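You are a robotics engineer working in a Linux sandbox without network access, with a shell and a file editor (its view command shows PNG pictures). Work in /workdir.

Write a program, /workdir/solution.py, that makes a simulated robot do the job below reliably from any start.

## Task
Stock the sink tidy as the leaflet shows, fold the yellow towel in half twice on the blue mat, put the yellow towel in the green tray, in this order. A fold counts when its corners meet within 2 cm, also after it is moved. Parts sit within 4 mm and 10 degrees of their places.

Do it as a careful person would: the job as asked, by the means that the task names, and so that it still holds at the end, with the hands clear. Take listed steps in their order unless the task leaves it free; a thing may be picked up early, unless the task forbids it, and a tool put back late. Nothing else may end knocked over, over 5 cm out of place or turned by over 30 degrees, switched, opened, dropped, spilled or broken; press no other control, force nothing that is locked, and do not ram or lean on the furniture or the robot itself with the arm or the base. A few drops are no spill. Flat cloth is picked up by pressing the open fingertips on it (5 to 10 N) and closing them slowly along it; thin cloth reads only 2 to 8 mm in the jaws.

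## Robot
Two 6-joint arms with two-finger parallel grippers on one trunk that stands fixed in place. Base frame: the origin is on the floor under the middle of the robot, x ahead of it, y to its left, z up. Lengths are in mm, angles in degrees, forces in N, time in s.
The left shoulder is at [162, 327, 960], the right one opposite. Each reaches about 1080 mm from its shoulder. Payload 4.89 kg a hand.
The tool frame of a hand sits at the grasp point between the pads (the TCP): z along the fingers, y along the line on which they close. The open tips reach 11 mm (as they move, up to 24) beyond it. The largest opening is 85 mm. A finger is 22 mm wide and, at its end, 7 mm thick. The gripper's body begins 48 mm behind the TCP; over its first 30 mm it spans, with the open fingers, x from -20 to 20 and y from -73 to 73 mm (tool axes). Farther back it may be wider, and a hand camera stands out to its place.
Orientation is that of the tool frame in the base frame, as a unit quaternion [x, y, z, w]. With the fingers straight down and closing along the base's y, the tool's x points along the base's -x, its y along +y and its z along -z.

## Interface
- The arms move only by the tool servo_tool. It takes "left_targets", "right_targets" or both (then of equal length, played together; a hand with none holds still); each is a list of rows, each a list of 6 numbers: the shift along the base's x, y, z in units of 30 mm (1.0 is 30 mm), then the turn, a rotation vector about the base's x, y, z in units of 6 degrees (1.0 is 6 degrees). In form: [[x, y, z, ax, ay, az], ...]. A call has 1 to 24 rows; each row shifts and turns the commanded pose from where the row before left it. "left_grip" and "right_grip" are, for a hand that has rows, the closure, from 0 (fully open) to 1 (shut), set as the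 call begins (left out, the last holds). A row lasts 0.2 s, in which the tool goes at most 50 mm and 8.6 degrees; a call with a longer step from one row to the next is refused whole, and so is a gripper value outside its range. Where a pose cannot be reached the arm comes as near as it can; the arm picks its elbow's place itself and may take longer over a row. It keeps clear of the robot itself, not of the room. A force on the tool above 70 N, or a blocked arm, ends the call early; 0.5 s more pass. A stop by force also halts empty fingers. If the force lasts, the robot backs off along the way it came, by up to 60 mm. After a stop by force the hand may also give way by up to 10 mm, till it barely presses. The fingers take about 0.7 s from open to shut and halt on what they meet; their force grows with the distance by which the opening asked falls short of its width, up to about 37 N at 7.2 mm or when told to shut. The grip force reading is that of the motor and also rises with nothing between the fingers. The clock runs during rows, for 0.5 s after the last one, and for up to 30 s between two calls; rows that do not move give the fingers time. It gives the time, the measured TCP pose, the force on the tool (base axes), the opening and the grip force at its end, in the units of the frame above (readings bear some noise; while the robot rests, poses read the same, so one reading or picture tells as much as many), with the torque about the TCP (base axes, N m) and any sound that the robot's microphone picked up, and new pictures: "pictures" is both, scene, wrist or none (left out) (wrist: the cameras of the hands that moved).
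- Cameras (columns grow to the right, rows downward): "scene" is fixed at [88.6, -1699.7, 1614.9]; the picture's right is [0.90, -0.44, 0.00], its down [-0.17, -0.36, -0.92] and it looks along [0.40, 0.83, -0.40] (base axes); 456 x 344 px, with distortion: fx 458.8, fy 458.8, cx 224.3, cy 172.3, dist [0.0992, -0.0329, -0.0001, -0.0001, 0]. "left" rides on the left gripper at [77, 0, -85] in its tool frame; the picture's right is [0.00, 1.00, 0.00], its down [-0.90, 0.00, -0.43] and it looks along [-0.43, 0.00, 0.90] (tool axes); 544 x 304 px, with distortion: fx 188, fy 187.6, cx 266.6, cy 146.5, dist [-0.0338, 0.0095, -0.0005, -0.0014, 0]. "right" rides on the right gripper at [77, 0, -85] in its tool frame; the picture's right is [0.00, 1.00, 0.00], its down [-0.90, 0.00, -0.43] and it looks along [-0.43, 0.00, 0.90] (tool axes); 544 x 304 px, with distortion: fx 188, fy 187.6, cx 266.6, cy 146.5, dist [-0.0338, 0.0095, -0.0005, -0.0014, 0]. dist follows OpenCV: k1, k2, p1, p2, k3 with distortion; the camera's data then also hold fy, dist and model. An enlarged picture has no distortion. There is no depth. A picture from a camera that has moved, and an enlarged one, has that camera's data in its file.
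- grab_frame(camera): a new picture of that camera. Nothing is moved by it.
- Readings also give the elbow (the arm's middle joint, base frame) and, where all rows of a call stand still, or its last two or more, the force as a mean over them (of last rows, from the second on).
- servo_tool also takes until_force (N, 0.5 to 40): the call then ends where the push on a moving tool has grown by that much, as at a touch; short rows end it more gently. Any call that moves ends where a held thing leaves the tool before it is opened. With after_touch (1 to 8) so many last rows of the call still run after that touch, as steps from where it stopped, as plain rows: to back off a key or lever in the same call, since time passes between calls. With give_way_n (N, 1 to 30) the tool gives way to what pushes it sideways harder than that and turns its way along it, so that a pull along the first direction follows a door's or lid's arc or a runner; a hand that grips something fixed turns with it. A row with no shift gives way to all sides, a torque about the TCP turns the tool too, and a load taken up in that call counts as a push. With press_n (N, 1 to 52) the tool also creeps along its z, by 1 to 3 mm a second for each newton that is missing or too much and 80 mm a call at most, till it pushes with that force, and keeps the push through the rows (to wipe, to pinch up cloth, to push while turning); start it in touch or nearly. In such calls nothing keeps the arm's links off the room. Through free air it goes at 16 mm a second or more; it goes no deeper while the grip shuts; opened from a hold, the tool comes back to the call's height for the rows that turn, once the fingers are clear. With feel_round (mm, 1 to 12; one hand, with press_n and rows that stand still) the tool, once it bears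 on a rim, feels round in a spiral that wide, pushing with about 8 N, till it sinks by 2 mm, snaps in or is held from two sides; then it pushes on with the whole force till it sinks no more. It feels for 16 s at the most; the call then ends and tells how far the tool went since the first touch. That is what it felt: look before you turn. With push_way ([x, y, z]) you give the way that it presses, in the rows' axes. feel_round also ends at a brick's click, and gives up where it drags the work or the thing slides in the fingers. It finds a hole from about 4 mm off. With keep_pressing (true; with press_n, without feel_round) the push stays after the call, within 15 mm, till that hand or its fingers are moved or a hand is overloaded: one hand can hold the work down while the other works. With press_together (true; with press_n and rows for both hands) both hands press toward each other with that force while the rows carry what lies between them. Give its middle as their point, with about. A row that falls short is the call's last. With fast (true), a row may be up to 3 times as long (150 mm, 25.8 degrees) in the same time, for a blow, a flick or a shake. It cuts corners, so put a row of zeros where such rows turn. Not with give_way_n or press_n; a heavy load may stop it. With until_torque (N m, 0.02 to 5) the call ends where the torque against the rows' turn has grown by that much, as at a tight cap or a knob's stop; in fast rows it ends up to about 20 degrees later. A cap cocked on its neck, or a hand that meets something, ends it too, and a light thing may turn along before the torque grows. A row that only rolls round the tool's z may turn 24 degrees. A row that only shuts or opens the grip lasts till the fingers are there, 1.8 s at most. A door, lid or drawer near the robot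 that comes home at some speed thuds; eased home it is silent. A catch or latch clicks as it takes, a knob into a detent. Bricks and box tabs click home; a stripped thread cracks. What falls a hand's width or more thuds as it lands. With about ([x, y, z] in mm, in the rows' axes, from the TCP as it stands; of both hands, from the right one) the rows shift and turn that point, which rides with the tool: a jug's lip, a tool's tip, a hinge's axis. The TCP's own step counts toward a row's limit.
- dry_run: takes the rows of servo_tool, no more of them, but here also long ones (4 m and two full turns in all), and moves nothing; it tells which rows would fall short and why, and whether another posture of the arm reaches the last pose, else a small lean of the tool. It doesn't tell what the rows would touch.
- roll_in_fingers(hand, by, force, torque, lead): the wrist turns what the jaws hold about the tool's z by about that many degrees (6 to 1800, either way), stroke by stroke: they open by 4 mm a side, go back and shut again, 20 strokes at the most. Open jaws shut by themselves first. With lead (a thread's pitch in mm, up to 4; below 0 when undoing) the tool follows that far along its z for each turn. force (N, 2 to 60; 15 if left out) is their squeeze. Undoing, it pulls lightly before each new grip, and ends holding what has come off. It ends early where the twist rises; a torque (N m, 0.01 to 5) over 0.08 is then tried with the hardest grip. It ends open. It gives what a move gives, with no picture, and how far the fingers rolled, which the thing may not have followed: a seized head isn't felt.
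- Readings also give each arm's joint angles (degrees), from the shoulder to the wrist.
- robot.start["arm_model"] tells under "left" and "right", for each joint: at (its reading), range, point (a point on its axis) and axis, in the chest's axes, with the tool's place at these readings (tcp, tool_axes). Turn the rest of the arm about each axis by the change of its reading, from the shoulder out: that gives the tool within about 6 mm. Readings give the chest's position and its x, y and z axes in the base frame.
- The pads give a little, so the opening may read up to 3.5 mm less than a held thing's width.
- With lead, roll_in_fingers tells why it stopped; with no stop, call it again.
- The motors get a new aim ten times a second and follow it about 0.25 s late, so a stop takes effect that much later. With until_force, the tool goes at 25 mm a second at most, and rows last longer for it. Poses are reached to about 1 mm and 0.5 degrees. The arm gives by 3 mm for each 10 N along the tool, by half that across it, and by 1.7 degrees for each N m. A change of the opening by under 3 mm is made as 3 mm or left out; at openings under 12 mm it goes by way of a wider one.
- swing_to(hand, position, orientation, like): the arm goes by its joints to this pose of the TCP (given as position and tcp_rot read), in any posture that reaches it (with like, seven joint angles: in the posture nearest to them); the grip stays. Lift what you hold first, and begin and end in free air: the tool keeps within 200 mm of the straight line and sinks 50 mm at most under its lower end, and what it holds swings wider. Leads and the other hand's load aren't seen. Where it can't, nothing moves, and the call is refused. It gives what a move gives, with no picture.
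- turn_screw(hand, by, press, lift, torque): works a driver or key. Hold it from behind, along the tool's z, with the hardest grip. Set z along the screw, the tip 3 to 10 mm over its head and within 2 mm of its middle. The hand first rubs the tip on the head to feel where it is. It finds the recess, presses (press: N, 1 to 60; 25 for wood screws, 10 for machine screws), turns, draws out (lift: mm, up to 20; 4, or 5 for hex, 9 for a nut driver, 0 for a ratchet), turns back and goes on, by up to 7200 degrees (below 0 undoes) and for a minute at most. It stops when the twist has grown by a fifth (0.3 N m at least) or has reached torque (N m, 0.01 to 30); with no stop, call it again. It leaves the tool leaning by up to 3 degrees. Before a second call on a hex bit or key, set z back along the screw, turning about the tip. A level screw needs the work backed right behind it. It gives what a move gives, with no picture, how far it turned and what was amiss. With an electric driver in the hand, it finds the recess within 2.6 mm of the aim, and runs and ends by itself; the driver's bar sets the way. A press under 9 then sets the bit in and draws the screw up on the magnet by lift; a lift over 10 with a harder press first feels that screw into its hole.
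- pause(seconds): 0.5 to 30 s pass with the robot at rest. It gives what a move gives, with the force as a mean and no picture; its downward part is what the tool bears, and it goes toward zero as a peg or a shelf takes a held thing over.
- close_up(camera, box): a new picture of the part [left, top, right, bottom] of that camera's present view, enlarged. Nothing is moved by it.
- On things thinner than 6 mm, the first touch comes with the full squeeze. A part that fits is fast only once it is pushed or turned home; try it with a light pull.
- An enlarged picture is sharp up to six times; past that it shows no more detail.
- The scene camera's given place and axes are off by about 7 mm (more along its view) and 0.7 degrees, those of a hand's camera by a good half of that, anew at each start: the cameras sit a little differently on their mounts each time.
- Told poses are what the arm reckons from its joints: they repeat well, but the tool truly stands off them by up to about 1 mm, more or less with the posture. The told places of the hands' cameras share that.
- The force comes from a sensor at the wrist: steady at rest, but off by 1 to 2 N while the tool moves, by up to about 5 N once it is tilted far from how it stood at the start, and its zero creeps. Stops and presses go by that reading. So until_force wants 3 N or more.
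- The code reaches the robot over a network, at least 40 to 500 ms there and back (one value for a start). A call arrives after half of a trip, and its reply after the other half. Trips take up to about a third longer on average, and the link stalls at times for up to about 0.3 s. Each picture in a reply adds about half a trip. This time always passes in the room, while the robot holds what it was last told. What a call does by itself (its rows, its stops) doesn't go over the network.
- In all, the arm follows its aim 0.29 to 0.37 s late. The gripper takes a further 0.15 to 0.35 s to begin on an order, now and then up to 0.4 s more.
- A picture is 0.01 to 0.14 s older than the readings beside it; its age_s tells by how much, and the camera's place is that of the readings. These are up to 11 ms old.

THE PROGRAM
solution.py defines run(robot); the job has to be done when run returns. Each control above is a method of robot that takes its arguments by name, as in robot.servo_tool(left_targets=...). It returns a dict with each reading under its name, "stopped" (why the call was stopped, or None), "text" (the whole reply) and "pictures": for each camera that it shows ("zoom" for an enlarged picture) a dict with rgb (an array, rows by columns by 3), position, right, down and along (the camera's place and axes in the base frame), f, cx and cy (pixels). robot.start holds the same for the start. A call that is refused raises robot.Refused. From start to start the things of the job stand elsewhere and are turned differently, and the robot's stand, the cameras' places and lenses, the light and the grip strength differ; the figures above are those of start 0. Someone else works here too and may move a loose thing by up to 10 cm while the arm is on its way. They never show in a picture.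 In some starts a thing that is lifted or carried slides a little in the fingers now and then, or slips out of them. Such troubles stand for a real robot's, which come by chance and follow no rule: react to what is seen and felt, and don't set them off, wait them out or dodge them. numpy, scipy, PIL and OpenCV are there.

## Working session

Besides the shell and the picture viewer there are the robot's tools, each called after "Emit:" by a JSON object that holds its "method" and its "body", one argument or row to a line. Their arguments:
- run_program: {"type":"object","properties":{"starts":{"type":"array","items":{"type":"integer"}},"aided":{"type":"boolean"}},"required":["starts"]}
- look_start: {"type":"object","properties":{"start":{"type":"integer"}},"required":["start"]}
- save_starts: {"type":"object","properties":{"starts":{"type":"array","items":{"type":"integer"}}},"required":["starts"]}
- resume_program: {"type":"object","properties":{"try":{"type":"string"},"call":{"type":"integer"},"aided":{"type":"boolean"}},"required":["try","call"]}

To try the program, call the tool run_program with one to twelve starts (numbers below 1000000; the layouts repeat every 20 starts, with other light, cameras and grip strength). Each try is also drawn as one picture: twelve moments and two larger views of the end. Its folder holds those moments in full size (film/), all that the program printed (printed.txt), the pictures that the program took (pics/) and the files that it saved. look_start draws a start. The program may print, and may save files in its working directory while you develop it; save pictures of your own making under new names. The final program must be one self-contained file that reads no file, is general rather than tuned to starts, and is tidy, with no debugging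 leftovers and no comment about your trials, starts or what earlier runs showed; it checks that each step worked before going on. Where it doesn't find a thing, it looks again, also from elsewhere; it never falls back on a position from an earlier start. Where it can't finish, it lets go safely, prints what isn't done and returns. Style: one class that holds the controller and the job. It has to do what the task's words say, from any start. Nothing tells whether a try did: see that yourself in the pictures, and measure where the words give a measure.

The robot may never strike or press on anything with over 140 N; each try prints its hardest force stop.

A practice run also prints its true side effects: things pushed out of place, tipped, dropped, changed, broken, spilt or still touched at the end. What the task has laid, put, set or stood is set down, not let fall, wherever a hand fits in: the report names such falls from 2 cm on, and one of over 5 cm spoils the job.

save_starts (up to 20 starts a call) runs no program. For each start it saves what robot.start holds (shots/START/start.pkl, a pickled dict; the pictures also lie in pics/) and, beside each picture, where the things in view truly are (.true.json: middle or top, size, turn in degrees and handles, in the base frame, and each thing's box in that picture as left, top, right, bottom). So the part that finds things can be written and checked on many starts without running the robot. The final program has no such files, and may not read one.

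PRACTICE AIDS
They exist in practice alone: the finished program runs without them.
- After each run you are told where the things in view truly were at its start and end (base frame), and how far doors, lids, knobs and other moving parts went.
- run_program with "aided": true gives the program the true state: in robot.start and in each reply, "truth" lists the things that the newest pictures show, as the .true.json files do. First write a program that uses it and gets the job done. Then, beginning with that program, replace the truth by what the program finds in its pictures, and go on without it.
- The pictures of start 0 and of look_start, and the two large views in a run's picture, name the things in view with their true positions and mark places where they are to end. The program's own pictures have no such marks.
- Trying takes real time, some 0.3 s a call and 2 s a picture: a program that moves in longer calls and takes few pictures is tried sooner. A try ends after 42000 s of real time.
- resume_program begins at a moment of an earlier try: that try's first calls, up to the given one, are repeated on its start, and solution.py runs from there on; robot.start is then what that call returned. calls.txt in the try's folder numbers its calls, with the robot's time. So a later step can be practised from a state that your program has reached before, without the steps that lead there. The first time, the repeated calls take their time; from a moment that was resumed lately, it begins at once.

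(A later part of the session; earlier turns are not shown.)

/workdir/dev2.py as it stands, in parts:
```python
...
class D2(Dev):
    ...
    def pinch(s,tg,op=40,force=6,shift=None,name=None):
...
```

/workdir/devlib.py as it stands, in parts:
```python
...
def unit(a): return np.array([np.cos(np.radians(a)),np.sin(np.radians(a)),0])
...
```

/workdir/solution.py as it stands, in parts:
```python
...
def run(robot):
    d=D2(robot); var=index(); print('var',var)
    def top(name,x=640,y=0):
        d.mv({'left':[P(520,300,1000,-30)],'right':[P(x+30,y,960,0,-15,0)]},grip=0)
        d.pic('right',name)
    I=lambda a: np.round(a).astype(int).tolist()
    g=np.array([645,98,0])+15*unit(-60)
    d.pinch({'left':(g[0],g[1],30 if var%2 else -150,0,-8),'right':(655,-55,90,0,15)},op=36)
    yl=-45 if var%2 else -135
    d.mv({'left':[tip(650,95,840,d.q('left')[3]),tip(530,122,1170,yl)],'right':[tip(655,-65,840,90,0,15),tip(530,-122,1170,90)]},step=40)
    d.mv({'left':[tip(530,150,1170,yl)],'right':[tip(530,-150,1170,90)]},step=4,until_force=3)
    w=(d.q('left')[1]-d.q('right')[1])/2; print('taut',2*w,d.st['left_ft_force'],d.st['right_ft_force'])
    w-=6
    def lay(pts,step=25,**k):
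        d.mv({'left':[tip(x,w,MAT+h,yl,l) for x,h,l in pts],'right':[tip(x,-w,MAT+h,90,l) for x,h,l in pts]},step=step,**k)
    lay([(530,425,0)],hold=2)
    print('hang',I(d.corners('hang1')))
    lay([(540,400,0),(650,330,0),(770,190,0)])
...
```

Emit:
{"method": "run_program", "body": {
  "starts": [3,18,23,38,43,58,63,78,83],
  "aided": true
}}

```text
start 3: the program ran to its end; ended at 25 s after 12 calls; force stops 0; side effects: kit towel is still touched; picture: runs/009_start3/film.png
truly, at the start (base frame, mm): white sink tidy middle [442.0, -69.0, 762.0], turned 0.0 degrees; small dish soap bottle middle [350.0, 58.0, 808.0], turned 0.0 degrees; wooden palm brush middle [350.0, -20.0, 775.0], turned 180.0 degrees; black sink stopper middle [350.0, -94.0, 760.0], turned 180.0 degrees; blue scouring block middle [350.0, -156.0, 765.0], turned 0.0 degrees; pink soap bar middle [350.0, -211.0, 764.0], turned 0.0 degrees; yellow towel middle [728.0, -13.0, 760.0], its own corners [[655.0, -66.0, 743.0], [645.0, 98.0, 742.0], [733.0, 63.0, 767.0], [812.0, -109.0, 741.0]], 25% lying open; blue mat top [715.0, 10.0, 740.0], turned 0.0 degrees; linen tray top [1021.0, 18.0, 744.0], turned 26.0 degrees; sink tidy leaflet middle [452.0, 335.0, 873.0], turned 8.0 degrees; small brown tray middle [392.0, -70.0, 746.0], turned 0.0 degrees
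truly, at the end (base frame, mm): white sink tidy middle [442.0, -69.0, 762.0], turned 0.0 degrees; small dish soap bottle middle [350.0, 58.0, 808.0], turned 0.0 degrees; wooden palm brush middle [350.0, -20.0, 775.0], turned 180.0 degrees; black sink stopper middle [350.0, -94.0, 760.0], turned 180.0 degrees; blue scouring block middle [350.0, -156.0, 765.0], turned 0.0 degrees; pink soap bar middle [350.0, -211.0, 764.0], turned 0.0 degrees; yellow towel middle [688.0, -137.0, 791.0], its own corners [[769.0, -155.0, 937.0], [726.0, -66.0, 741.0], [598.0, -123.0, 741.0], [630.0, -84.0, 743.0]], 25% lying open; blue mat top [715.0, 10.0, 740.0], turned 0.0 degrees; linen tray top [1021.0, 18.0, 744.0], turned 26.0 degrees; pizza box leaflet middle [920.0, 368.0, 873.0], turned 0.0 degrees; green tray middle [1021.0, 18.0, 754.0], turned 26.0 degrees; sink tidy leaflet middle [452.0, 335.0, 873.0], turned 8.0 degrees; small brown tray middle [392.0, -70.0, 746.0], turned 0.0 degrees
var 7
  pinch {'left': (0.0, 34.5), 'right': (2.0, 42.7)} t 9.9
taut 300.3 [0.1, -0.2, 0.0] [-0.4, 0.5, 0.0]
hang [[530, -155, 1173], [459, -77, 941], [582, -136, 741], [571, -77, 832]]
half [[769, -155, 937], [726, -66, 741], [598, -123, 741], [630, -84, 743]]
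tail width 50.48762224545735

start 18: the program ran to its end; ended at 26 s after 12 calls; force stops 0; side effects: kit towel is still touched; picture: runs/009_start18/film.png
truly, at the start (base frame, mm): white sink tidy middle [431.0, -6.0, 762.0], turned 3.0 degrees; small dish soap bottle middle [332.0, 116.0, 808.0], turned 3.0 degrees; wooden palm brush middle [336.0, 38.0, 775.0], turned -177.0 degrees; black sink stopper middle [340.0, -36.0, 760.0], turned -177.0 degrees; blue scouring block middle [343.0, -97.0, 765.0], turned 3.0 degrees; pink soap bar middle [346.0, -152.0, 764.0], turned 3.0 degrees; yellow towel middle [728.0, -13.0, 760.0], its own corners [[655.0, -66.0, 743.0], [645.0, 98.0, 742.0], [733.0, 63.0, 767.0], [812.0, -109.0, 741.0]], 25% lying open; blue mat top [715.0, 10.0, 740.0], turned 0.0 degrees; linen tray top [1025.0, 1.0, 744.0], turned -13.0 degrees; sink tidy leaflet middle [453.0, 357.0, 873.0], turned -3.0 degrees; pizza box leaflet middle [920.0, 368.0, 873.0], turned 0.0 degrees
truly, at the end (base frame, mm): white sink tidy middle [431.0, -6.0, 762.0], turned 3.0 degrees; small dish soap bottle middle [332.0, 116.0, 808.0], turned 3.0 degrees; wooden palm brush middle [336.0, 38.0, 775.0], turned -177.0 degrees; black sink stopper middle [340.0, -36.0, 760.0], turned -177.0 degrees; blue scouring block middle [343.0, -97.0, 765.0], turned 3.0 degrees; pink soap bar middle [346.0, -152.0, 764.0], turned 3.0 degrees; yellow towel middle [684.0, -140.0, 793.0], its own corners [[770.0, -155.0, 937.0], [760.0, -45.0, 741.0], [616.0, -133.0, 741.0], [599.0, -69.0, 743.0]], 27% lying open; blue mat top [715.0, 10.0, 740.0], turned 0.0 degrees; linen tray top [1025.0, 1.0, 744.0], turned -13.0 degrees; pizza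 box leaflet middle [920.0, 368.0, 873.0], turned 0.0 degrees; green tray middle [1025.0, 1.0, 754.0], turned -13.0 degrees; sink tidy leaflet middle [453.0, 357.0, 873.0], turned -3.0 degrees
truly, parts that move: brown pizza box left side turns from 90 (shut) to 0 (open) degrees: 0 at the start, 0 to 0 on the way, 0 at the end; brown pizza box left back ear turns from 90 (shut) to 0 (open) degrees: 0 at the start, 0 to 0 on the way, 0 at the end; brown pizza box left front ear turns from 90 (shut) to 0 (open) degrees: 0 at the start, 0 to 0 on the way, 0 at the end; brown pizza box left lid wing turns from 90 (shut) to 0 (open) degrees: 0 at the start, 0 to 0 on the way, 0 at the end
var 6
  pinch {'left': (0.0, 25.2), 'right': (1.9, 30.9)} t 11.2
taut 300.0 [-0.1, 0.0, -0.4] [-0.2, 0.2, -0.3]
hang [[530, -155, 1172], [486, -55, 939], [610, -132, 741], [502, -64, 834]]
half [[770, -155, 936], [760, -45, 741], [616, -133, 741], [599, -69, 743]]
tail width 66.24952830020754

start 23: the program ran to its end; ended at 21 s after 12 calls; force stops 0; side effects: kit towel is still touched; picture: runs/009_start23/film.png
truly, at the start (base frame, mm): white sink tidy middle [442.0, -69.0, 762.0], turned 0.0 degrees; small dish soap bottle middle [350.0, 58.0, 808.0], turned 0.0 degrees; wooden palm brush middle [350.0, -20.0, 775.0], turned 180.0 degrees; black sink stopper middle [350.0, -94.0, 760.0], turned 180.0 degrees; blue scouring block middle [350.0, -156.0, 765.0], turned 0.0 degrees; pink soap bar middle [350.0, -211.0, 764.0], turned 0.0 degrees; yellow towel middle [728.0, -13.0, 760.0], its own corners [[655.0, -66.0, 743.0], [645.0, 98.0, 742.0], [733.0, 63.0, 767.0], [812.0, -109.0, 741.0]], 25% lying open; linen tray top [1021.0, 18.0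, 744.0], turned 26.0 degrees; sink tidy leaflet middle [452.0, 335.0, 873.0], turned 8.0 degrees; small brown tray middle [392.0, -70.0, 746.0], turned 0.0 degrees
truly, at the end (base frame, mm): white sink tidy middle [442.0, -69.0, 762.0], turned 0.0 degrees; small dish soap bottle middle [350.0, 58.0, 808.0], turned 0.0 degrees; wooden palm brush middle [350.0, -20.0, 775.0], turned 180.0 degrees; black sink stopper middle [350.0, -94.0, 760.0], turned 180.0 degrees; blue scouring block middle [350.0, -156.0, 765.0], turned 0.0 degrees; pink soap bar middle [350.0, -211.0, 764.0], turned 0.0 degrees; yellow towel middle [704.0, -113.0, 787.0], its own corners [[770.0, -156.0, 936.0], [765.0, -49.0, 741.0], [620.0, -118.0, 741.0], [588.0, -67.0, 741.0]], 27% lying open; blue mat top [715.0, 10.0, 740.0], turned 0.0 degrees; linen tray top [1021.0, 18.0, 744.0], turned 26.0 degrees; pizza box leaflet middle [920.0, 368.0, 873.0], turned 0.0 degrees; green tray middle [1021.0, 18.0, 754.0], turned 26.0 degrees; sink tidy leaflet middle [452.0, 335.0, 873.0], turned 8.0 degrees; small brown tray middle [392.0, -70.0, 746.0], turned 0.0 degrees
var 2
  pinch {'left': (0.0, 26.6), 'right': (1.9, 33.5)} t 10.0
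taut 300.6 [-0.5, -0.5, 0.4] [0.0, -0.1, -0.3]
hang [[529, -155, 1172], [532, -45, 939], [616, -121, 741], [493, -58, 835]]
half [[770, -156, 936], [765, -49, 741], [620, -118, 741], [588, -67, 741]]
tail width 60.207972893961475

start 38: the program ran to its end; ended at 23 s after 12 calls; force stops 0; side effects: kit towel is still touched; picture: runs/009_start38/film.png
truly, at the start (base frame, mm): white sink tidy middle [431.0, -6.0, 762.0], turned 3.0 degrees; small dish soap bottle middle [332.0, 116.0, 808.0], turned 3.0 degrees; wooden palm brush middle [336.0, 38.0, 775.0], turned -177.0 degrees; black sink stopper middle [340.0, -36.0, 760.0], turned -177.0 degrees; blue scouring block middle [343.0, -97.0, 765.0], turned 3.0 degrees; pink soap bar middle [346.0, -152.0, 764.0], turned 3.0 degrees; yellow towel middle [728.0, -13.0, 760.0], its own corners [[655.0, -66.0, 743.0], [645.0, 98.0, 742.0], [733.0, 63.0, 767.0], [812.0, -109.0, 741.0]], 25% lying open; blue mat top [715.0, 10.0, 740.0], turned 0.0 degrees; linen tray top [1025.0, 1.0, 744.0], turned -13.0 degrees; sink tidy leaflet middle [453.0, 357.0, 873.0], turned -3.0 degrees; pizza box leaflet middle [920.0, 368.0, 873.0], turned 0.0 degrees
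truly, at the end (base frame, mm): white sink tidy middle [431.0, -6.0, 762.0], turned 3.0 degrees; small dish soap bottle middle [332.0, 116.0, 808.0], turned 3.0 degrees; wooden palm brush middle [336.0, 38.0, 775.0], turned -177.0 degrees; black sink stopper middle [340.0, -36.0, 760.0], turned -177.0 degrees; blue scouring block middle [343.0, -97.0, 765.0], turned 3.0 degrees; pink soap bar middle [346.0, -152.0, 764.0], turned 3.0 degrees; yellow towel middle [696.0, -116.0, 787.0], its own corners [[770.0, -156.0, 937.0], [763.0, -54.0, 741.0], [618.0, -123.0, 741.0], [584.0, -71.0, 741.0]], 27% lying open; blue mat top [715.0, 10.0, 740.0], turned 0.0 degrees; linen tray top [1025.0, 1.0, 744.0], turned -13.0 degrees; pizza box leaflet middle [920.0, 368.0, 873.0], turned 0.0 degrees; green tray middle [1025.0, 1.0, 754.0], turned -13.0 degrees; sink tidy leaflet middle [453.0, 357.0, 873.0], turned -3.0 degrees
var 0
  pinch {'left': (0.0, 21.0), 'right': (1.9, 26.8)} t 9.9
taut 300.6 [-0.2, -0.5, 0.0] [-0.1, 0.7, -0.7]
hang [[529, -156, 1173], [529, -47, 937], [614, -127, 741], [498, -57, 836]]
half [[770, -156, 937], [763, -54, 741], [618, -123, 741], [584, -71, 741]]
tail width 62.12889826803627

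start 43: the program ran to its end; ended at 21 s after 12 calls; force stops 0; side effects: kit towel is still touched; picture: runs/009_start43/film.png
truly, at the start (base frame, mm): white sink tidy middle [442.0, -69.0, 762.0], turned 0.0 degrees; small dish soap bottle middle [350.0, 58.0, 808.0], turned 0.0 degrees; wooden palm brush middle [350.0, -20.0, 775.0], turned -180.0 degrees; black sink stopper middle [350.0, -94.0, 760.0], turned -180.0 degrees; blue scouring block middle [350.0, -156.0, 765.0], turned 0.0 degrees; pink soap bar middle [351.0, -211.0, 764.0], turned 0.0 degrees; yellow towel middle [728.0, -13.0, 760.0], its own corners [[655.0, -66.0, 743.0], [645.0, 98.0, 742.0], [733.0, 63.0, 767.0], [812.0, -109.0, 741.0]], 25% lying open; blue mat top [715.0, 10.0, 740.0], turned 0.0 degrees; linen tray top [1021.0, 19.0, 744.0], turned 26.0 degrees; sink tidy leaflet middle [452.0, 335.0, 873.0], turned 8.0 degrees; small brown tray middle [392.0, -70.0, 746.0], turned 0.0 degrees; pizza box leaflet middle [920.0, 369.0, 873.0], turned 0.0 degrees
truly, at the end (base frame, mm): white sink tidy middle [442.0, -69.0, 762.0], turned 0.0 degrees; small dish soap bottle middle [350.0, 58.0, 808.0], turned 0.0 degrees; wooden palm brush middle [350.0, -20.0, 775.0], turned -180.0 degrees; black sink stopper middle [350.0, -94.0, 760.0], turned -180.0 degrees; blue scouring block middle [350.0, -156.0, 765.0], turned 0.0 degrees; pink soap bar middle [351.0, -211.0, 764.0], turned 0.0 degrees; yellow towel middle [687.0, -128.0, 789.0], its own corners [[769.0, -155.0, 936.0], [737.0, -53.0, 741.0], [613.0, -121.0, 741.0], [588.0, -67.0, 741.0]], 29% lying open; blue mat top [715.0, 10.0, 740.0], turned 0.0 degrees; linen tray top [1021.0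, 19.0, 744.0], turned 26.0 degrees; pizza box leaflet middle [920.0, 369.0, 873.0], turned 0.0 degrees; green tray middle [1021.0, 19.0, 754.0], turned 26.0 degrees; sink tidy leaflet middle [452.0, 335.0, 873.0], turned 8.0 degrees; small brown tray middle [392.0, -70.0, 746.0], turned 0.0 degrees
truly, parts that move: brown pizza box left side turns from 90 (shut) to 0 (open) degrees: 0 at the start, 0 to 0 on the way, 0 at the end; brown pizza box left back ear turns from 90 (shut) to 0 (open) degrees: 0 at the start, 0 to 0 on the way, 0 at the end; brown pizza box left front ear turns from 90 (shut) to 0 (open) degrees: 0 at the start, 0 to 0 on the way, 0 at the end; brown pizza box left lid wing turns from 90 (shut) to 0 (open) degrees: 0 at the start, 0 to 0 on the way, 0 at the end
var 1
  pinch {'left': (0.0, 29.2), 'right': (2.0, 35.9)} t 8.8
taut 300.70000000000005 [1.0, 0.0, 0.0] [0.5, 0.0, 0.5]
hang [[530, -155, 1171], [529, -44, 937], [612, -122, 741], [490, -62, 834]]
half [[769, -156, 935], [737, -53, 741], [613, -121, 741], [588, -67, 741]]
tail width 59.50630218724736

start 58: the program ran to its end; ended at 24 s after 12 calls; force stops 0; side effects: kit towel is still touched; picture: runs/009_start58/film.png
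truly, at the start (base frame, mm): white sink tidy middle [431.0, -6.0, 762.0], turned 3.0 degrees; small dish soap bottle middle [332.0, 116.0, 808.0], turned 3.0 degrees; wooden palm brush middle [336.0, 38.0, 775.0], turned -177.0 degrees; black sink stopper middle [340.0, -36.0, 760.0], turned -177.0 degrees; blue scouring block middle [343.0, -97.0, 765.0], turned 3.0 degrees; pink soap bar middle [346.0, -152.0, 764.0], turned 3.0 degrees; yellow towel middle [728.0, -13.0, 760.0], its own corners [[655.0, -66.0, 743.0], [645.0, 98.0, 742.0], [733.0, 63.0, 767.0], [812.0, -109.0, 741.0]], 25% lying open; blue mat top [715.0, 10.0, 740.0], turned 0.0 degrees; linen tray top [1025.0, 1.0, 744.0], turned -13.0 degrees; sink tidy leaflet middle [453.0, 357.0, 873.0], turned -3.0 degrees; pizza box leaflet middle [920.0, 368.0, 873.0], turned 0.0 degrees
truly, at the end (base frame, mm): white sink tidy middle [431.0, -6.0, 762.0], turned 3.0 degrees; small dish soap bottle middle [332.0, 116.0, 808.0], turned 3.0 degrees; wooden palm brush middle [336.0, 38.0, 775.0], turned -177.0 degrees; black sink stopper middle [340.0, -36.0, 760.0], turned -177.0 degrees; blue scouring block middle [343.0, -97.0, 765.0], turned 3.0 degrees; pink soap bar middle [346.0, -152.0, 764.0], turned 3.0 degrees; yellow towel middle [700.0, -119.0, 788.0], its own corners [[770.0, -153.0, 936.0], [772.0, -67.0, 741.0], [620.0, -118.0, 741.0], [587.0, -68.0, 741.0]], 24% lying open; blue mat top [715.0, 10.0, 740.0], turned 0.0 degrees; linen tray top [1025.0, 1.0, 744.0], turned -13.0 degrees; pizza box leaflet middle [920.0, 368.0, 873.0], turned 0.0 degrees; green tray middle [1025.0, 1.0, 754.0], turned -13.0 degrees; sink tidy leaflet middle [453.0, 357.0, 873.0], turned -3.0 degrees
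var 4
  pinch {'left': (0.0, 35.1), 'right': (2.0, 43.8)} t 10.9
taut 298.7 [-1.0, 0.2, -0.3] [0.3, 0.6, 0.2]
hang [[530, -153, 1171], [513, -44, 936], [616, -121, 741], [493, -65, 833]]
half [[770, -153, 936], [772, -67, 741], [620, -118, 741], [587, -68, 741]]
tail width 59.90826320300064

start 63: the program ran to its end; ended at 23 s after 12 calls; force stops 0; side effects: kit towel is still touched; picture: runs/009_start63/film.png
truly, at the start (base frame, mm): white sink tidy middle [442.0, -69.0, 762.0], turned 0.0 degrees; small dish soap bottle middle [350.0, 58.0, 808.0], turned 0.0 degrees; wooden palm brush middle [350.0, -20.0, 775.0], turned 180.0 degrees; black sink stopper middle [350.0, -94.0, 760.0], turned 180.0 degrees; blue scouring block middle [350.0, -156.0, 765.0], turned 0.0 degrees; pink soap bar middle [350.0, -211.0, 764.0], turned 0.0 degrees; yellow towel middle [728.0, -13.0, 760.0], its own corners [[655.0, -66.0, 743.0], [645.0, 98.0, 742.0], [733.0, 63.0, 767.0], [812.0, -109.0, 741.0]], 25% lying open; blue mat top [715.0, 10.0, 740.0], turned 0.0 degrees; linen tray top [1021.0, 18.0, 744.0], turned 26.0 degrees; sink tidy leaflet middle [452.0, 335.0, 873.0], turned 8.0 degrees; small brown tray middle [392.0, -70.0, 746.0], turned 0.0 degrees
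truly, at the end (base frame, mm): white sink tidy middle [442.0, -69.0, 762.0], turned 0.0 degrees; small dish soap bottle middle [350.0, 58.0, 808.0], turned 0.0 degrees; wooden palm brush middle [350.0, -20.0, 775.0], turned 180.0 degrees; black sink stopper middle [350.0, -94.0, 760.0], turned 180.0 degrees; blue scouring block middle [350.0, -156.0, 765.0], turned 0.0 degrees; pink soap bar middle [350.0, -211.0, 764.0], turned 0.0 degrees; yellow towel middle [694.0, -127.0, 788.0], its own corners [[770.0, -154.0, 936.0], [790.0, -61.0, 741.0], [619.0, -118.0, 741.0], [583.0, -71.0, 741.0]], 28% lying open; blue mat top [715.0, 10.0, 740.0], turned 0.0 degrees; linen tray top [1021.0, 18.0, 744.0], turned 26.0 degrees; pizza box leaflet middle [920.0, 368.0, 873.0], turned 0.0 degrees; green tray middle [1021.0, 18.0, 754.0], turned 26.0 degrees; sink tidy leaflet middle [452.0, 335.0, 873.0], turned 8.0 degrees; small brown tray middle [392.0, -70.0, 746.0], turned 0.0 degrees
var 5
  pinch {'left': (0.0, 22.8), 'right': (2.0, 28.9)} t 9.2
taut 300.1 [-0.3, -0.3, 0.4] [-0.1, 0.8, -0.3]
hang [[529, -155, 1171], [520, -47, 936], [616, -122, 741], [490, -68, 833]]
half [[770, -154, 936], [790, -61, 741], [619, -118, 741], [583, -71, 741]]
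tail width 59.20304046246274

start 78: the program ran to its end; ended at 22 s after 12 calls; force stops 0; side effects: kit towel is still touched; picture: runs/009_start78/film.png
truly, at the start (base frame, mm): white sink tidy middle [431.0, -6.0, 762.0], turned 3.0 degrees; small dish soap bottle middle [332.0, 116.0, 808.0], turned 3.0 degrees; wooden palm brush middle [336.0, 38.0, 775.0], turned -177.0 degrees; black sink stopper middle [340.0, -35.0, 760.0], turned -177.0 degrees; blue scouring block middle [343.0, -97.0, 765.0], turned 3.0 degrees; pink soap bar middle [346.0, -152.0, 764.0], turned 3.0 degrees; yellow towel middle [728.0, -13.0, 760.0], its own corners [[655.0, -66.0, 743.0], [645.0, 98.0, 742.0], [733.0, 63.0, 767.0], [812.0, -109.0, 741.0]], 25% lying open; blue mat top [715.0, 10.0, 740.0], turned 0.0 degrees; linen tray top [1025.0, 1.0, 744.0], turned -13.0 degrees; pizza box leaflet middle [920.0, 369.0, 873.0], turned 0.0 degrees; sink tidy leaflet middle [453.0, 357.0, 873.0], turned -3.0 degrees; small brown tray middle [381.0, -9.0, 746.0], turned 3.0 degrees
truly, at the end (base frame, mm): white sink tidy middle [431.0, -6.0, 762.0], turned 3.0 degrees; small dish soap bottle middle [332.0, 116.0, 808.0], turned 3.0 degrees; wooden palm brush middle [336.0, 38.0, 775.0], turned -177.0 degrees; black sink stopper middle [340.0, -35.0, 760.0], turned -177.0 degrees; blue scouring block middle [343.0, -97.0, 765.0], turned 3.0 degrees; pink soap bar middle [346.0, -152.0, 764.0], turned 3.0 degrees; yellow towel middle [702.0, -115.0, 786.0], its own corners [[769.0, -155.0, 937.0], [771.0, -53.0, 741.0], [613.0, -130.0, 741.0], [589.0, -70.0, 741.0]], 27% lying open; blue mat top [715.0, 10.0, 740.0], turned 0.0 degrees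; linen tray top [1025.0, 1.0, 744.0], turned -13.0 degrees; pizza box leaflet middle [920.0, 369.0, 873.0], turned 0.0 degrees; green tray middle [1025.0, 1.0, 754.0], turned -13.0 degrees; sink tidy leaflet middle [453.0, 357.0, 873.0], turned -3.0 degrees
var 8
  pinch {'left': (0.0, 25.5), 'right': (1.9, 36.3)} t 10.1
taut 300.4 [0.0, -0.2, 0.1] [0.7, 0.7, -0.2]
hang [[530, -155, 1172], [543, -43, 939], [609, -132, 741], [495, -49, 835]]
half [[769, -155, 937], [771, -52, 741], [613, -130, 741], [589, -70, 741]]
tail width 64.62197768561404

start 83: the program ran to its end; ended at 22 s after 12 calls; force stops 0; side effects: kit towel is still touched; picture: runs/009_start83/film.png
truly, at the start (base frame, mm): white sink tidy middle [442.0, -69.0, 762.0], turned 0.0 degrees; small dish soap bottle middle [350.0, 58.0, 808.0], turned 0.0 degrees; wooden palm brush middle [350.0, -20.0, 775.0], turned 180.0 degrees; black sink stopper middle [350.0, -94.0, 760.0], turned 180.0 degrees; blue scouring block middle [350.0, -156.0, 765.0], turned 0.0 degrees; pink soap bar middle [350.0, -211.0, 764.0], turned 0.0 degrees; yellow towel middle [728.0, -13.0, 760.0], its own corners [[655.0, -66.0, 743.0], [645.0, 98.0, 742.0], [733.0, 63.0, 767.0], [812.0, -109.0, 741.0]], 25% lying open; blue mat top [715.0, 10.0, 740.0], turned 0.0 degrees; linen tray top [1021.0, 18.0, 744.0], turned 26.0 degrees; sink tidy leaflet middle [452.0, 335.0, 873.0], turned 8.0 degrees; small brown tray middle [392.0, -70.0, 746.0], turned 0.0 degrees
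truly, at the end (base frame, mm): white sink tidy middle [442.0, -69.0, 762.0], turned 0.0 degrees; small dish soap bottle middle [350.0, 58.0, 808.0], turned 0.0 degrees; wooden palm brush middle [350.0, -20.0, 775.0], turned 180.0 degrees; black sink stopper middle [350.0, -94.0, 760.0], turned 180.0 degrees; blue scouring block middle [350.0, -156.0, 765.0], turned 0.0 degrees; pink soap bar middle [350.0, -211.0, 764.0], turned 0.0 degrees; yellow towel middle [693.0, -126.0, 789.0], its own corners [[770.0, -155.0, 936.0], [776.0, -60.0, 741.0], [618.0, -114.0, 741.0], [590.0, -68.0, 741.0]], 28% lying open; blue mat top [715.0, 10.0, 740.0], turned 0.0 degrees; linen tray top [1021.0, 18.0, 744.0], turned 26.0 degrees; pizza box leaflet middle [920.0, 368.0, 873.0], turned 0.0 degrees; green tray middle [1021.0, 18.0, 754.0], turned 26.0 degrees; sink tidy leaflet middle [452.0, 335.0, 873.0], turned 8.0 degrees; small brown tray middle [392.0, -70.0, 746.0], turned 0.0 degrees
var 3
  pinch {'left': (0.0, 24.7), 'right': (2.0, 31.1)} t 9.0
taut 300.0 [-0.1, -0.6, -0.1] [-0.7, -0.7, 0.0]
hang [[529, -155, 1172], [547, -43, 940], [617, -118, 741], [484, -59, 835]]
half [[770, -155, 936], [776, -60, 741], [618, -114, 741], [590, -68, 741]]
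tail width 53.85164807134504
```

```bash
cd /workdir
rm -rf tmp/idx/*; python3 - <<'EOF'
s=open('solution.py').read()
s=s.replace("""    g=np.array([645,98,0])+15*unit(-60)
    d.pinch({'left':(g[0],g[1],30 if var%2 else -150,0,-8),'right':(655,-55,90,0,15)},op=36)
    yl=-45 if var%2 else -135
""","""    g=np.array([645,98,0])+19*unit(-60)+(-2 if var%2 else 2)*unit(30)
    yl=-15 if var%2 else -105
    if not d.pinch({'left':(g[0],g[1],yl,0,0),'right':(655,-55,90,0,15)},op=38): return
    yl=0 if var%2 else -90
""")
open('solution.py','w').write(s)
EOF
```

```text
(no output)
```

Emit:
{"method": "run_program", "body": {
  "starts": [3,23,43,63,83,103],
  "aided": true
}}

```text
start 3: the program ran to its end; ended at 24 s after 12 calls; force stops 0; side effects: kit towel is still touched; picture: runs/010_start3/film.png
truly, at the start (base frame, mm): white sink tidy middle [442.0, -69.0, 762.0], turned 0.0 degrees; small dish soap bottle middle [350.0, 58.0, 808.0], turned 0.0 degrees; wooden palm brush middle [350.0, -20.0, 775.0], turned 180.0 degrees; black sink stopper middle [350.0, -94.0, 760.0], turned 180.0 degrees; blue scouring block middle [350.0, -156.0, 765.0], turned 0.0 degrees; pink soap bar middle [350.0, -211.0, 764.0], turned 0.0 degrees; yellow towel middle [728.0, -13.0, 760.0], its own corners [[655.0, -66.0, 743.0], [645.0, 98.0, 742.0], [733.0, 63.0, 767.0], [812.0, -109.0, 741.0]], 25% lying open; blue mat top [715.0, 10.0, 740.0], turned 0.0 degrees; linen tray top [1021.0, 18.0, 744.0], turned 26.0 degrees; sink tidy leaflet middle [452.0, 335.0, 873.0], turned 8.0 degrees; small brown tray middle [392.0, -70.0, 746.0], turned 0.0 degrees
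truly, at the end (base frame, mm): white sink tidy middle [442.0, -69.0, 762.0], turned 0.0 degrees; small dish soap bottle middle [350.0, 58.0, 808.0], turned 0.0 degrees; wooden palm brush middle [350.0, -20.0, 775.0], turned 180.0 degrees; black sink stopper middle [350.0, -94.0, 760.0], turned 180.0 degrees; blue scouring block middle [350.0, -156.0, 765.0], turned 0.0 degrees; pink soap bar middle [350.0, -211.0, 764.0], turned 0.0 degrees; yellow towel middle [738.0, -11.0, 808.0], its own corners [[770.0, -143.0, 936.0], [769.0, 143.0, 929.0], [583.0, 102.0, 741.0], [621.0, -128.0, 743.0]], 42% lying open; blue mat top [715.0, 10.0, 740.0], turned 0.0 degrees; linen tray top [1021.0, 18.0, 744.0], turned 26.0 degrees; pizza box leaflet middle [920.0, 368.0, 873.0], turned 0.0 degrees; green tray middle [1021.0, 18.0, 754.0], turned 26.0 degrees; sink tidy leaflet middle [452.0, 335.0, 873.0], turned 8.0 degrees; small brown tray middle [392.0, -70.0, 746.0], turned 0.0 degrees
var 4
  pinch {'left': (2.4, 42.7), 'right': (2.0, 42.9)} t 9.7
  stopped: stopped in row 7 (right hand): the force on the tool changed by as much as was asked; the commanded pose now lies on the row's line, as far along as the tool got
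taut 277.6 [0.0, -1.4, -0.3] [-0.7, 0.8, 0.2]
hang [[530, -145, 1171], [529, 144, 1164], [544, 105, 783], [478, -107, 831]]
half [[770, -143, 936], [769, 143, 929], [583, 102, 741], [621, -128, 743]]
tail width 233.12657506170333

start 23: the program ran to its end; ended at 53 s after 33 calls; force stops 0; side effects: none; picture: runs/010_start23/film.png
truly, at the start (base frame, mm): white sink tidy middle [442.0, -69.0, 762.0], turned 0.0 degrees; small dish soap bottle middle [350.0, 58.0, 808.0], turned 0.0 degrees; wooden palm brush middle [350.0, -20.0, 775.0], turned 180.0 degrees; black sink stopper middle [350.0, -94.0, 760.0], turned 180.0 degrees; blue scouring block middle [350.0, -156.0, 765.0], turned 0.0 degrees; pink soap bar middle [350.0, -211.0, 764.0], turned 0.0 degrees; yellow towel middle [728.0, -13.0, 760.0], its own corners [[655.0, -66.0, 743.0], [645.0, 98.0, 742.0], [733.0, 63.0, 767.0], [812.0, -109.0, 741.0]], 25% lying open; linen tray top [1021.0, 18.0, 744.0], turned 26.0 degrees; sink tidy leaflet middle [452.0, 335.0, 873.0], turned 8.0 degrees; small brown tray middle [392.0, -70.0, 746.0], turned 0.0 degrees
truly, at the end (base frame, mm): white sink tidy middle [442.0, -69.0, 762.0], turned 0.0 degrees; small dish soap bottle middle [350.0, 58.0, 808.0], turned 0.0 degrees; wooden palm brush middle [350.0, -20.0, 775.0], turned 180.0 degrees; black sink stopper middle [350.0, -94.0, 760.0], turned 180.0 degrees; blue scouring block middle [350.0, -156.0, 765.0], turned 0.0 degrees; pink soap bar middle [350.0, -211.0, 764.0], turned 0.0 degrees; yellow towel middle [697.0, -78.0, 751.0], its own corners [[631.0, -166.0, 742.0], [627.0, -181.0, 774.0], [679.0, 21.0, 741.0], [625.0, -145.0, 742.0]], 26% lying open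; blue mat top [715.0, 10.0, 740.0], turned 0.0 degrees; linen tray top [1021.0, 18.0, 744.0], turned 26.0 degrees; sink tidy leaflet middle [452.0, 335.0, 873.0], turned 8.0 degrees; small brown tray middle [392.0, -70.0, 746.0], turned 0.0 degrees; green tray middle [1021.0, 18.0, 754.0], turned 26.0 degrees; pizza box leaflet middle [920.0, 368.0, 873.0], turned 0.0 degrees
var 0
  pinch {'left': (2.3, 32.5), 'right': (1.9, 33.5)} t 8.8
  stopped: stopped in row 7 (left hand): the force on the tool changed by as much as was asked; the commanded pose now lies on the row's line, as far along as the tool got
taut 279.6 [-0.8, -1.0, 0.2] [-0.1, 1.4, -0.2]
hang [[530, -146, 1170], [530, 143, 1165], [537, 104, 783], [474, -108, 832]]
half [[769, -146, 934], [770, 142, 929], [579, 98, 741], [631, -166, 761]]
tail width 269.81475126464085
down [[636, -176, 751], [584, 106, 745], [574, 97, 741], [625, -160, 742]]
FOLD1 roll 0 H 6 [[629, -179, 744], [575, 105, 742], [574, 97, 741], [628, -159, 742]] err [1, 8, 1] [1, -20, 2] 0.44 t 30.2
  pinch {'right': (2.3, 32.2), 'left': (1.5, 32.7)} t 41.6
  SHORT left 51 [25.1, 81.8, 0.0, 2.1, 77.6, 85.1, -143.7]
  SHORT right 33 [14.2, 32.0, 0.0, 110.9, 157.8, 91.1, 2.7]
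down2 [[630, -166, 750], [606, -137, 772], [675, 23, 741], [625, -145, 742]]
  SHORT left 42 [25.1, 79.1, 0.0, 3.7, 76.9, 85.1, -143.8]
  SHORT right 33 [14.2, 28.0, 0.0, 110.0, 152.9, 91.2, 2.7]
FOLD2 14 40 [[631, -166, 742], [627, -181, 774], [679, 21, 741], [625, -145, 742]] spread 211 0.26 t 52.6

start 43: the program ran to its end; ended at 60 s after 33 calls; force stops 0; side effects: none; picture: runs/010_start43/film.png
truly, at the start (base frame, mm): white sink tidy middle [442.0, -69.0, 762.0], turned 0.0 degrees; small dish soap bottle middle [350.0, 58.0, 808.0], turned 0.0 degrees; wooden palm brush middle [350.0, -20.0, 775.0], turned -180.0 degrees; black sink stopper middle [350.0, -94.0, 760.0], turned -180.0 degrees; blue scouring block middle [350.0, -156.0, 765.0], turned 0.0 degrees; pink soap bar middle [351.0, -211.0, 764.0], turned 0.0 degrees; yellow towel middle [728.0, -13.0, 760.0], its own corners [[655.0, -66.0, 743.0], [645.0, 98.0, 742.0], [733.0, 63.0, 767.0], [812.0, -109.0, 741.0]], 25% lying open; blue mat top [715.0, 10.0, 740.0], turned 0.0 degrees; linen tray top [1021.0, 19.0, 744.0], turned 26.0 degrees; sink tidy leaflet middle [452.0, 335.0, 873.0], turned 8.0 degrees; small brown tray middle [392.0, -70.0, 746.0], turned 0.0 degrees; pizza box leaflet middle [920.0, 369.0, 873.0], turned 0.0 degrees
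truly, at the end (base frame, mm): white sink tidy middle [442.0, -69.0, 762.0], turned 0.0 degrees; small dish soap bottle middle [350.0, 58.0, 808.0], turned 0.0 degrees; wooden palm brush middle [350.0, -20.0, 775.0], turned -180.0 degrees; black sink stopper middle [350.0, -94.0, 760.0], turned -180.0 degrees; blue scouring block middle [350.0, -156.0, 765.0], turned 0.0 degrees; pink soap bar middle [351.0, -211.0, 764.0], turned 0.0 degrees; yellow towel middle [746.0, -20.0, 748.0], its own corners [[601.0, -74.0, 750.0], [688.0, 23.0, 745.0], [775.0, 125.0, 741.0], [633.0, -105.0, 749.0]], 38% lying open; blue mat top [715.0, 10.0, 740.0], turned 0.0 degrees; linen tray top [1021.0, 19.0, 744.0], turned 26.0 degrees; sink tidy leaflet middle [452.0, 335.0, 873.0], turned 8.0 degrees; small brown tray middle [392.0, -70.0, 746.0], turned 0.0 degrees; green tray middle [1021.0, 19.0, 754.0], turned 26.0 degrees; pizza box leaflet middle [920.0, 369.0, 873.0], turned 0.0 degrees
truly, parts that move: brown pizza box left side turns from 90 (shut) to 0 (open) degrees: 0 at the start, 0 to 0 on the way, 0 at the end; brown pizza box left back ear turns from 90 (shut) to 0 (open) degrees: 0 at the start, 0 to 0 on the way, 0 at the end; brown pizza box left front ear turns from 90 (shut) to 0 (open) degrees: 0 at the start, 0 to 0 on the way, 0 at the end; brown pizza box left lid wing turns from 90 (shut) to 0 (open) degrees: 0 at the start, 0 to 0 on the way, 0 at the end
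var 1
  pinch {'left': (2.0, 36.4), 'right': (2.0, 35.9)} t 8.8
  stopped: stopped in row 6 (left hand): the force on the tool changed by as much as was asked; the commanded pose now lies on the row's line, as far along as the tool got
taut 270.5 [0.3, -1.9, -0.7] [0.6, 0.9, 1.2]
hang [[530, -140, 1167], [519, 130, 1165], [597, 153, 822], [506, -108, 828]]
half [[770, -140, 932], [759, 130, 929], [685, 158, 741], [634, -126, 753]]
tail width 288.7923129170858
down [[642, -123, 747], [676, 144, 745], [673, 162, 741], [636, -126, 744]]
FOLD1 roll 0 H 6 [[623, -113, 742], [666, 160, 741], [673, 162, 741], [639, -125, 749]] err [-7, -2, 0] [-16, 12, -7] 0.47 t 32.1
  SHORT left 8 [8.3, 54.8, 0.0, 39.2, 86.1, 89.5, -175.2]
  pinch {'right': (2.4, 35.1), 'left': (2.4, 35.7)} t 48.8
  SHORT left 172 [19.7, 77.0, 0.0, 1.2, 70.5, 88.1, -169.4]
  SHORT right 169 [28.3, 36.0, 0.0, 85.9, 134.1, 98.5, 35.2]
down2 [[600, -71, 750], [661, 14, 858], [780, 114, 741], [633, -106, 749]]
  SHORT left 59 [19.6, 76.3, 0.0, 1.2, 69.9, 88.1, -169.9]
  SHORT right 50 [28.4, 34.6, 0.0, 84.9, 131.7, 98.5, 35.2]
FOLD2 20 50 [[601, -74, 750], [688, 23, 745], [775, 125, 741], [633, -105, 749]] spread 270 0.38 t 59.1

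start 63: the program ran to its end; ended at 23 s after 12 calls; force stops 0; side effects: kit towel is still touched; picture: runs/010_start63/film.png
truly, at the start (base frame, mm): white sink tidy middle [442.0, -69.0, 762.0], turned 0.0 degrees; small dish soap bottle middle [350.0, 58.0, 808.0], turned 0.0 degrees; wooden palm brush middle [350.0, -20.0, 775.0], turned 180.0 degrees; black sink stopper middle [350.0, -94.0, 760.0], turned 180.0 degrees; blue scouring block middle [350.0, -156.0, 765.0], turned 0.0 degrees; pink soap bar middle [350.0, -211.0, 764.0], turned 0.0 degrees; yellow towel middle [728.0, -13.0, 760.0], its own corners [[655.0, -66.0, 743.0], [645.0, 98.0, 742.0], [733.0, 63.0, 767.0], [812.0, -109.0, 741.0]], 25% lying open; blue mat top [715.0, 10.0, 740.0], turned 0.0 degrees; linen tray top [1021.0, 18.0, 744.0], turned 26.0 degrees; sink tidy leaflet middle [452.0, 335.0, 873.0], turned 8.0 degrees; small brown tray middle [392.0, -70.0, 746.0], turned 0.0 degrees
truly, at the end (base frame, mm): white sink tidy middle [442.0, -69.0, 762.0], turned 0.0 degrees; small dish soap bottle middle [350.0, 58.0, 808.0], turned 0.0 degrees; wooden palm brush middle [350.0, -20.0, 775.0], turned 180.0 degrees; black sink stopper middle [350.0, -94.0, 760.0], turned 180.0 degrees; blue scouring block middle [350.0, -156.0, 765.0], turned 0.0 degrees; pink soap bar middle [350.0, -211.0, 764.0], turned 0.0 degrees; yellow towel middle [738.0, -12.0, 808.0], its own corners [[770.0, -146.0, 940.0], [769.0, 142.0, 929.0], [582.0, 100.0, 741.0], [619.0, -133.0, 743.0]], 42% lying open; blue mat top [715.0, 10.0, 740.0], turned 0.0 degrees; linen tray top [1021.0, 18.0, 744.0], turned 26.0 degrees; pizza box leaflet middle [920.0, 368.0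, 873.0], turned 0.0 degrees; green tray middle [1021.0, 18.0, 754.0], turned 26.0 degrees; sink tidy leaflet middle [452.0, 335.0, 873.0], turned 8.0 degrees; small brown tray middle [392.0, -70.0, 746.0], turned 0.0 degrees
var 2
  pinch {'left': (2.4, 28.7), 'right': (2.0, 28.9)} t 9.8
  stopped: stopped in row 7 (right hand): the force on the tool changed by as much as was asked; the commanded pose now lies on the row's line, as far along as the tool got
taut 277.4 [0.4, -1.6, 0.1] [-0.5, 1.6, 0.2]
hang [[530, -146, 1175], [530, 143, 1164], [545, 106, 782], [480, -95, 831]]
half [[770, -146, 940], [769, 142, 929], [582, 100, 741], [619, -133, 743]]
tail width 235.927955104943

start 83: the program ran to its end; ended at 46 s after 26 calls; force stops 0; side effects: none; picture: runs/010_start83/film.png
truly, at the start (base frame, mm): white sink tidy middle [442.0, -69.0, 762.0], turned 0.0 degrees; small dish soap bottle middle [350.0, 58.0, 808.0], turned 0.0 degrees; wooden palm brush middle [350.0, -20.0, 775.0], turned 180.0 degrees; black sink stopper middle [350.0, -94.0, 760.0], turned 180.0 degrees; blue scouring block middle [350.0, -156.0, 765.0], turned 0.0 degrees; pink soap bar middle [350.0, -211.0, 764.0], turned 0.0 degrees; yellow towel middle [728.0, -13.0, 760.0], its own corners [[655.0, -66.0, 743.0], [645.0, 98.0, 742.0], [733.0, 63.0, 767.0], [812.0, -109.0, 741.0]], 25% lying open; blue mat top [715.0, 10.0, 740.0], turned 0.0 degrees; linen tray top [1021.0, 18.0, 744.0], turned 26.0 degrees; sink tidy leaflet middle [452.0, 335.0, 873.0], turned 8.0 degrees; small brown tray middle [392.0, -70.0, 746.0], turned 0.0 degrees
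truly, at the end (base frame, mm): white sink tidy middle [442.0, -69.0, 762.0], turned 0.0 degrees; small dish soap bottle middle [350.0, 58.0, 808.0], turned 0.0 degrees; wooden palm brush middle [350.0, -20.0, 775.0], turned 180.0 degrees; black sink stopper middle [350.0, -94.0, 760.0], turned 180.0 degrees; blue scouring block middle [350.0, -156.0, 765.0], turned 0.0 degrees; pink soap bar middle [350.0, -211.0, 764.0], turned 0.0 degrees; yellow towel middle [739.0, 7.0, 747.0], its own corners [[637.0, -123.0, 749.0], [688.0, 146.0, 745.0], [699.0, 154.0, 741.0], [632.0, -121.0, 751.0]], 44% lying open; blue mat top [715.0, 10.0, 740.0], turned 0.0 degrees; linen tray top [1021.0, 18.0, 744.0], turned 26.0 degrees; green tray middle [1021.0, 18.0, 754.0], turned 26.0 degrees; pizza box leaflet middle [920.0, 368.0, 873.0], turned 0.0 degrees; sink tidy leaflet middle [444.0, 353.0, 873.0], turned 9.0 degrees; small brown tray middle [392.0, -70.0, 746.0], turned 0.0 degrees
var 3
  pinch {'left': (2.4, 30.7), 'right': (2.0, 30.7)} t 8.8
  stopped: stopped in row 6 (left hand): the force on the tool changed by as much as was asked; the commanded pose now lies on the row's line, as far along as the tool got
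taut 271.1 [-0.3, -2.1, -0.2] [-0.7, 2.1, -0.4]
hang [[531, -141, 1167], [520, 130, 1163], [596, 151, 825], [504, -105, 827]]
half [[770, -140, 932], [761, 130, 928], [694, 151, 741], [636, -123, 752]]
tail width 280.28735255091334
  stopped: stopped in row 20 (left hand): the arm was blocked; the commanded pose is now the measured one
down [[659, -128, 780], [707, 136, 771], [702, 155, 741], [634, -119, 752]]
FOLD1 roll 35 H 6 [[637, -123, 749], [688, 146, 745], [699, 154, 741], [632, -121, 751]] err [-11, -8, 4] [5, -2, -2] 0.44 t 32.5
  SHORT left 18 [9.0, 57.9, 0.0, 33.1, 83.5, 89.0, -175.0]
  SHORT right 95 [32.9, 47.7, 0.0, 65.7, 124.8, 100.2, 44.2]
  SHORT left 120 [10.5, 61.5, 0.0, 29.5, 83.4, 89.4, -175.3]
  SHORT right 62 [33.8, 52.4, 0.0, 65.0, 128.6, 100.4, 45.1]
  SHORT left 84 [11.7, 64.8, 0.0, 30.9, 88.2, 89.9, -175.4]
  pinch {'right': (0.0, 24.6), 'left': (0.0, 22.4)} t 46.2

start 103: the program ran to its end; ended at 55 s after 33 calls; force stops 0; side effects: none; picture: runs/010_start103/film.png
truly, at the start (base frame, mm): white sink tidy middle [442.0, -69.0, 762.0], turned 0.0 degrees; small dish soap bottle middle [350.0, 58.0, 808.0], turned 0.0 degrees; wooden palm brush middle [350.0, -20.0, 775.0], turned 180.0 degrees; black sink stopper middle [350.0, -94.0, 760.0], turned 180.0 degrees; blue scouring block middle [350.0, -156.0, 765.0], turned 0.0 degrees; pink soap bar middle [350.0, -211.0, 764.0], turned 0.0 degrees; yellow towel middle [728.0, -13.0, 760.0], its own corners [[655.0, -66.0, 743.0], [645.0, 98.0, 742.0], [733.0, 63.0, 767.0], [812.0, -109.0, 741.0]], 25% lying open; blue mat top [715.0, 10.0, 740.0], turned 0.0 degrees; linen tray top [1021.0, 18.0, 744.0], turned 26.0 degrees; sink tidy leaflet middle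 [452.0, 335.0, 873.0], turned 8.0 degrees; small brown tray middle [392.0, -70.0, 746.0], turned 0.0 degrees; pizza box leaflet middle [920.0, 368.0, 873.0], turned 0.0 degrees
truly, at the end (base frame, mm): white sink tidy middle [442.0, -69.0, 762.0], turned 0.0 degrees; small dish soap bottle middle [350.0, 58.0, 808.0], turned 0.0 degrees; wooden palm brush middle [350.0, -20.0, 775.0], turned 180.0 degrees; black sink stopper middle [350.0, -94.0, 760.0], turned 180.0 degrees; blue scouring block middle [350.0, -156.0, 765.0], turned 0.0 degrees; pink soap bar middle [350.0, -211.0, 764.0], turned 0.0 degrees; yellow towel middle [724.0, -31.0, 750.0], its own corners [[632.0, -79.0, 741.0], [608.0, -85.0, 751.0], [745.0, 67.0, 741.0], [638.0, -95.0, 752.0]], 26% lying open; blue mat top [715.0, 10.0, 740.0], turned 0.0 degrees; linen tray top [1021.0, 18.0, 744.0], turned 26.0 degrees; sink tidy leaflet middle [452.0, 335.0, 873.0], turned 8.0 degrees; small brown tray middle [392.0, -70.0, 746.0], turned 0.0 degrees; green tray middle [1021.0, 18.0, 754.0], turned 26.0 degrees; pizza box leaflet middle [920.0, 368.0, 873.0], turned 0.0 degrees
var 5
  pinch {'left': (2.3, 37.3), 'right': (2.0, 37.2)} t 8.3
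  stopped: stopped in row 4 (right hand): the force on the tool changed by as much as was asked; the commanded pose now lies on the row's line, as far along as the tool got
taut 256.2 [0.0, 0.0, -0.2] [-0.1, -0.8, 0.3]
hang [[529, -131, 1169], [519, 123, 1163], [574, 162, 827], [472, -71, 831]]
half [[771, -132, 935], [759, 123, 928], [661, 172, 741], [619, -116, 752]]
tail width 291.2541845192958
down [[628, -103, 758], [652, 149, 753], [652, 173, 741], [630, -115, 752]]
FOLD1 roll 0 H 14 [[621, -100, 743], [655, 166, 748], [652, 173, 741], [630, -115, 752]] err [3, -7, 7] [-9, 15, -9] 0.46 t 29.2
  SHORT left 9 [6.5, 50.4, 0.0, 47.3, 89.9, 89.3, -175.2]
  pinch {'right': (2.3, 36.9), 'left': (3.2, 37.0)} t 42.1
  SHORT left 80 [23.2, 80.7, 0.0, 1.2, 74.4, 87.7, -163.1]
  SHORT right 68 [24.0, 35.2, 0.0, 98.6, 146.7, 97.5, 28.8]
down2 [[631, -79, 741], [637, -49, 811], [748, 65, 741], [638, -95, 752]]
  SHORT left 51 [23.2, 79.2, 0.0, 1.5, 73.4, 87.7, -163.1]
  SHORT right 33 [24.0, 31.9, 0.0, 97.4, 142.2, 97.5, 28.8]
FOLD2 8 40 [[632, -79, 741], [608, -85, 751], [745, 67, 741], [638, -95, 752]] spread 205 0.26 t 54.3
```

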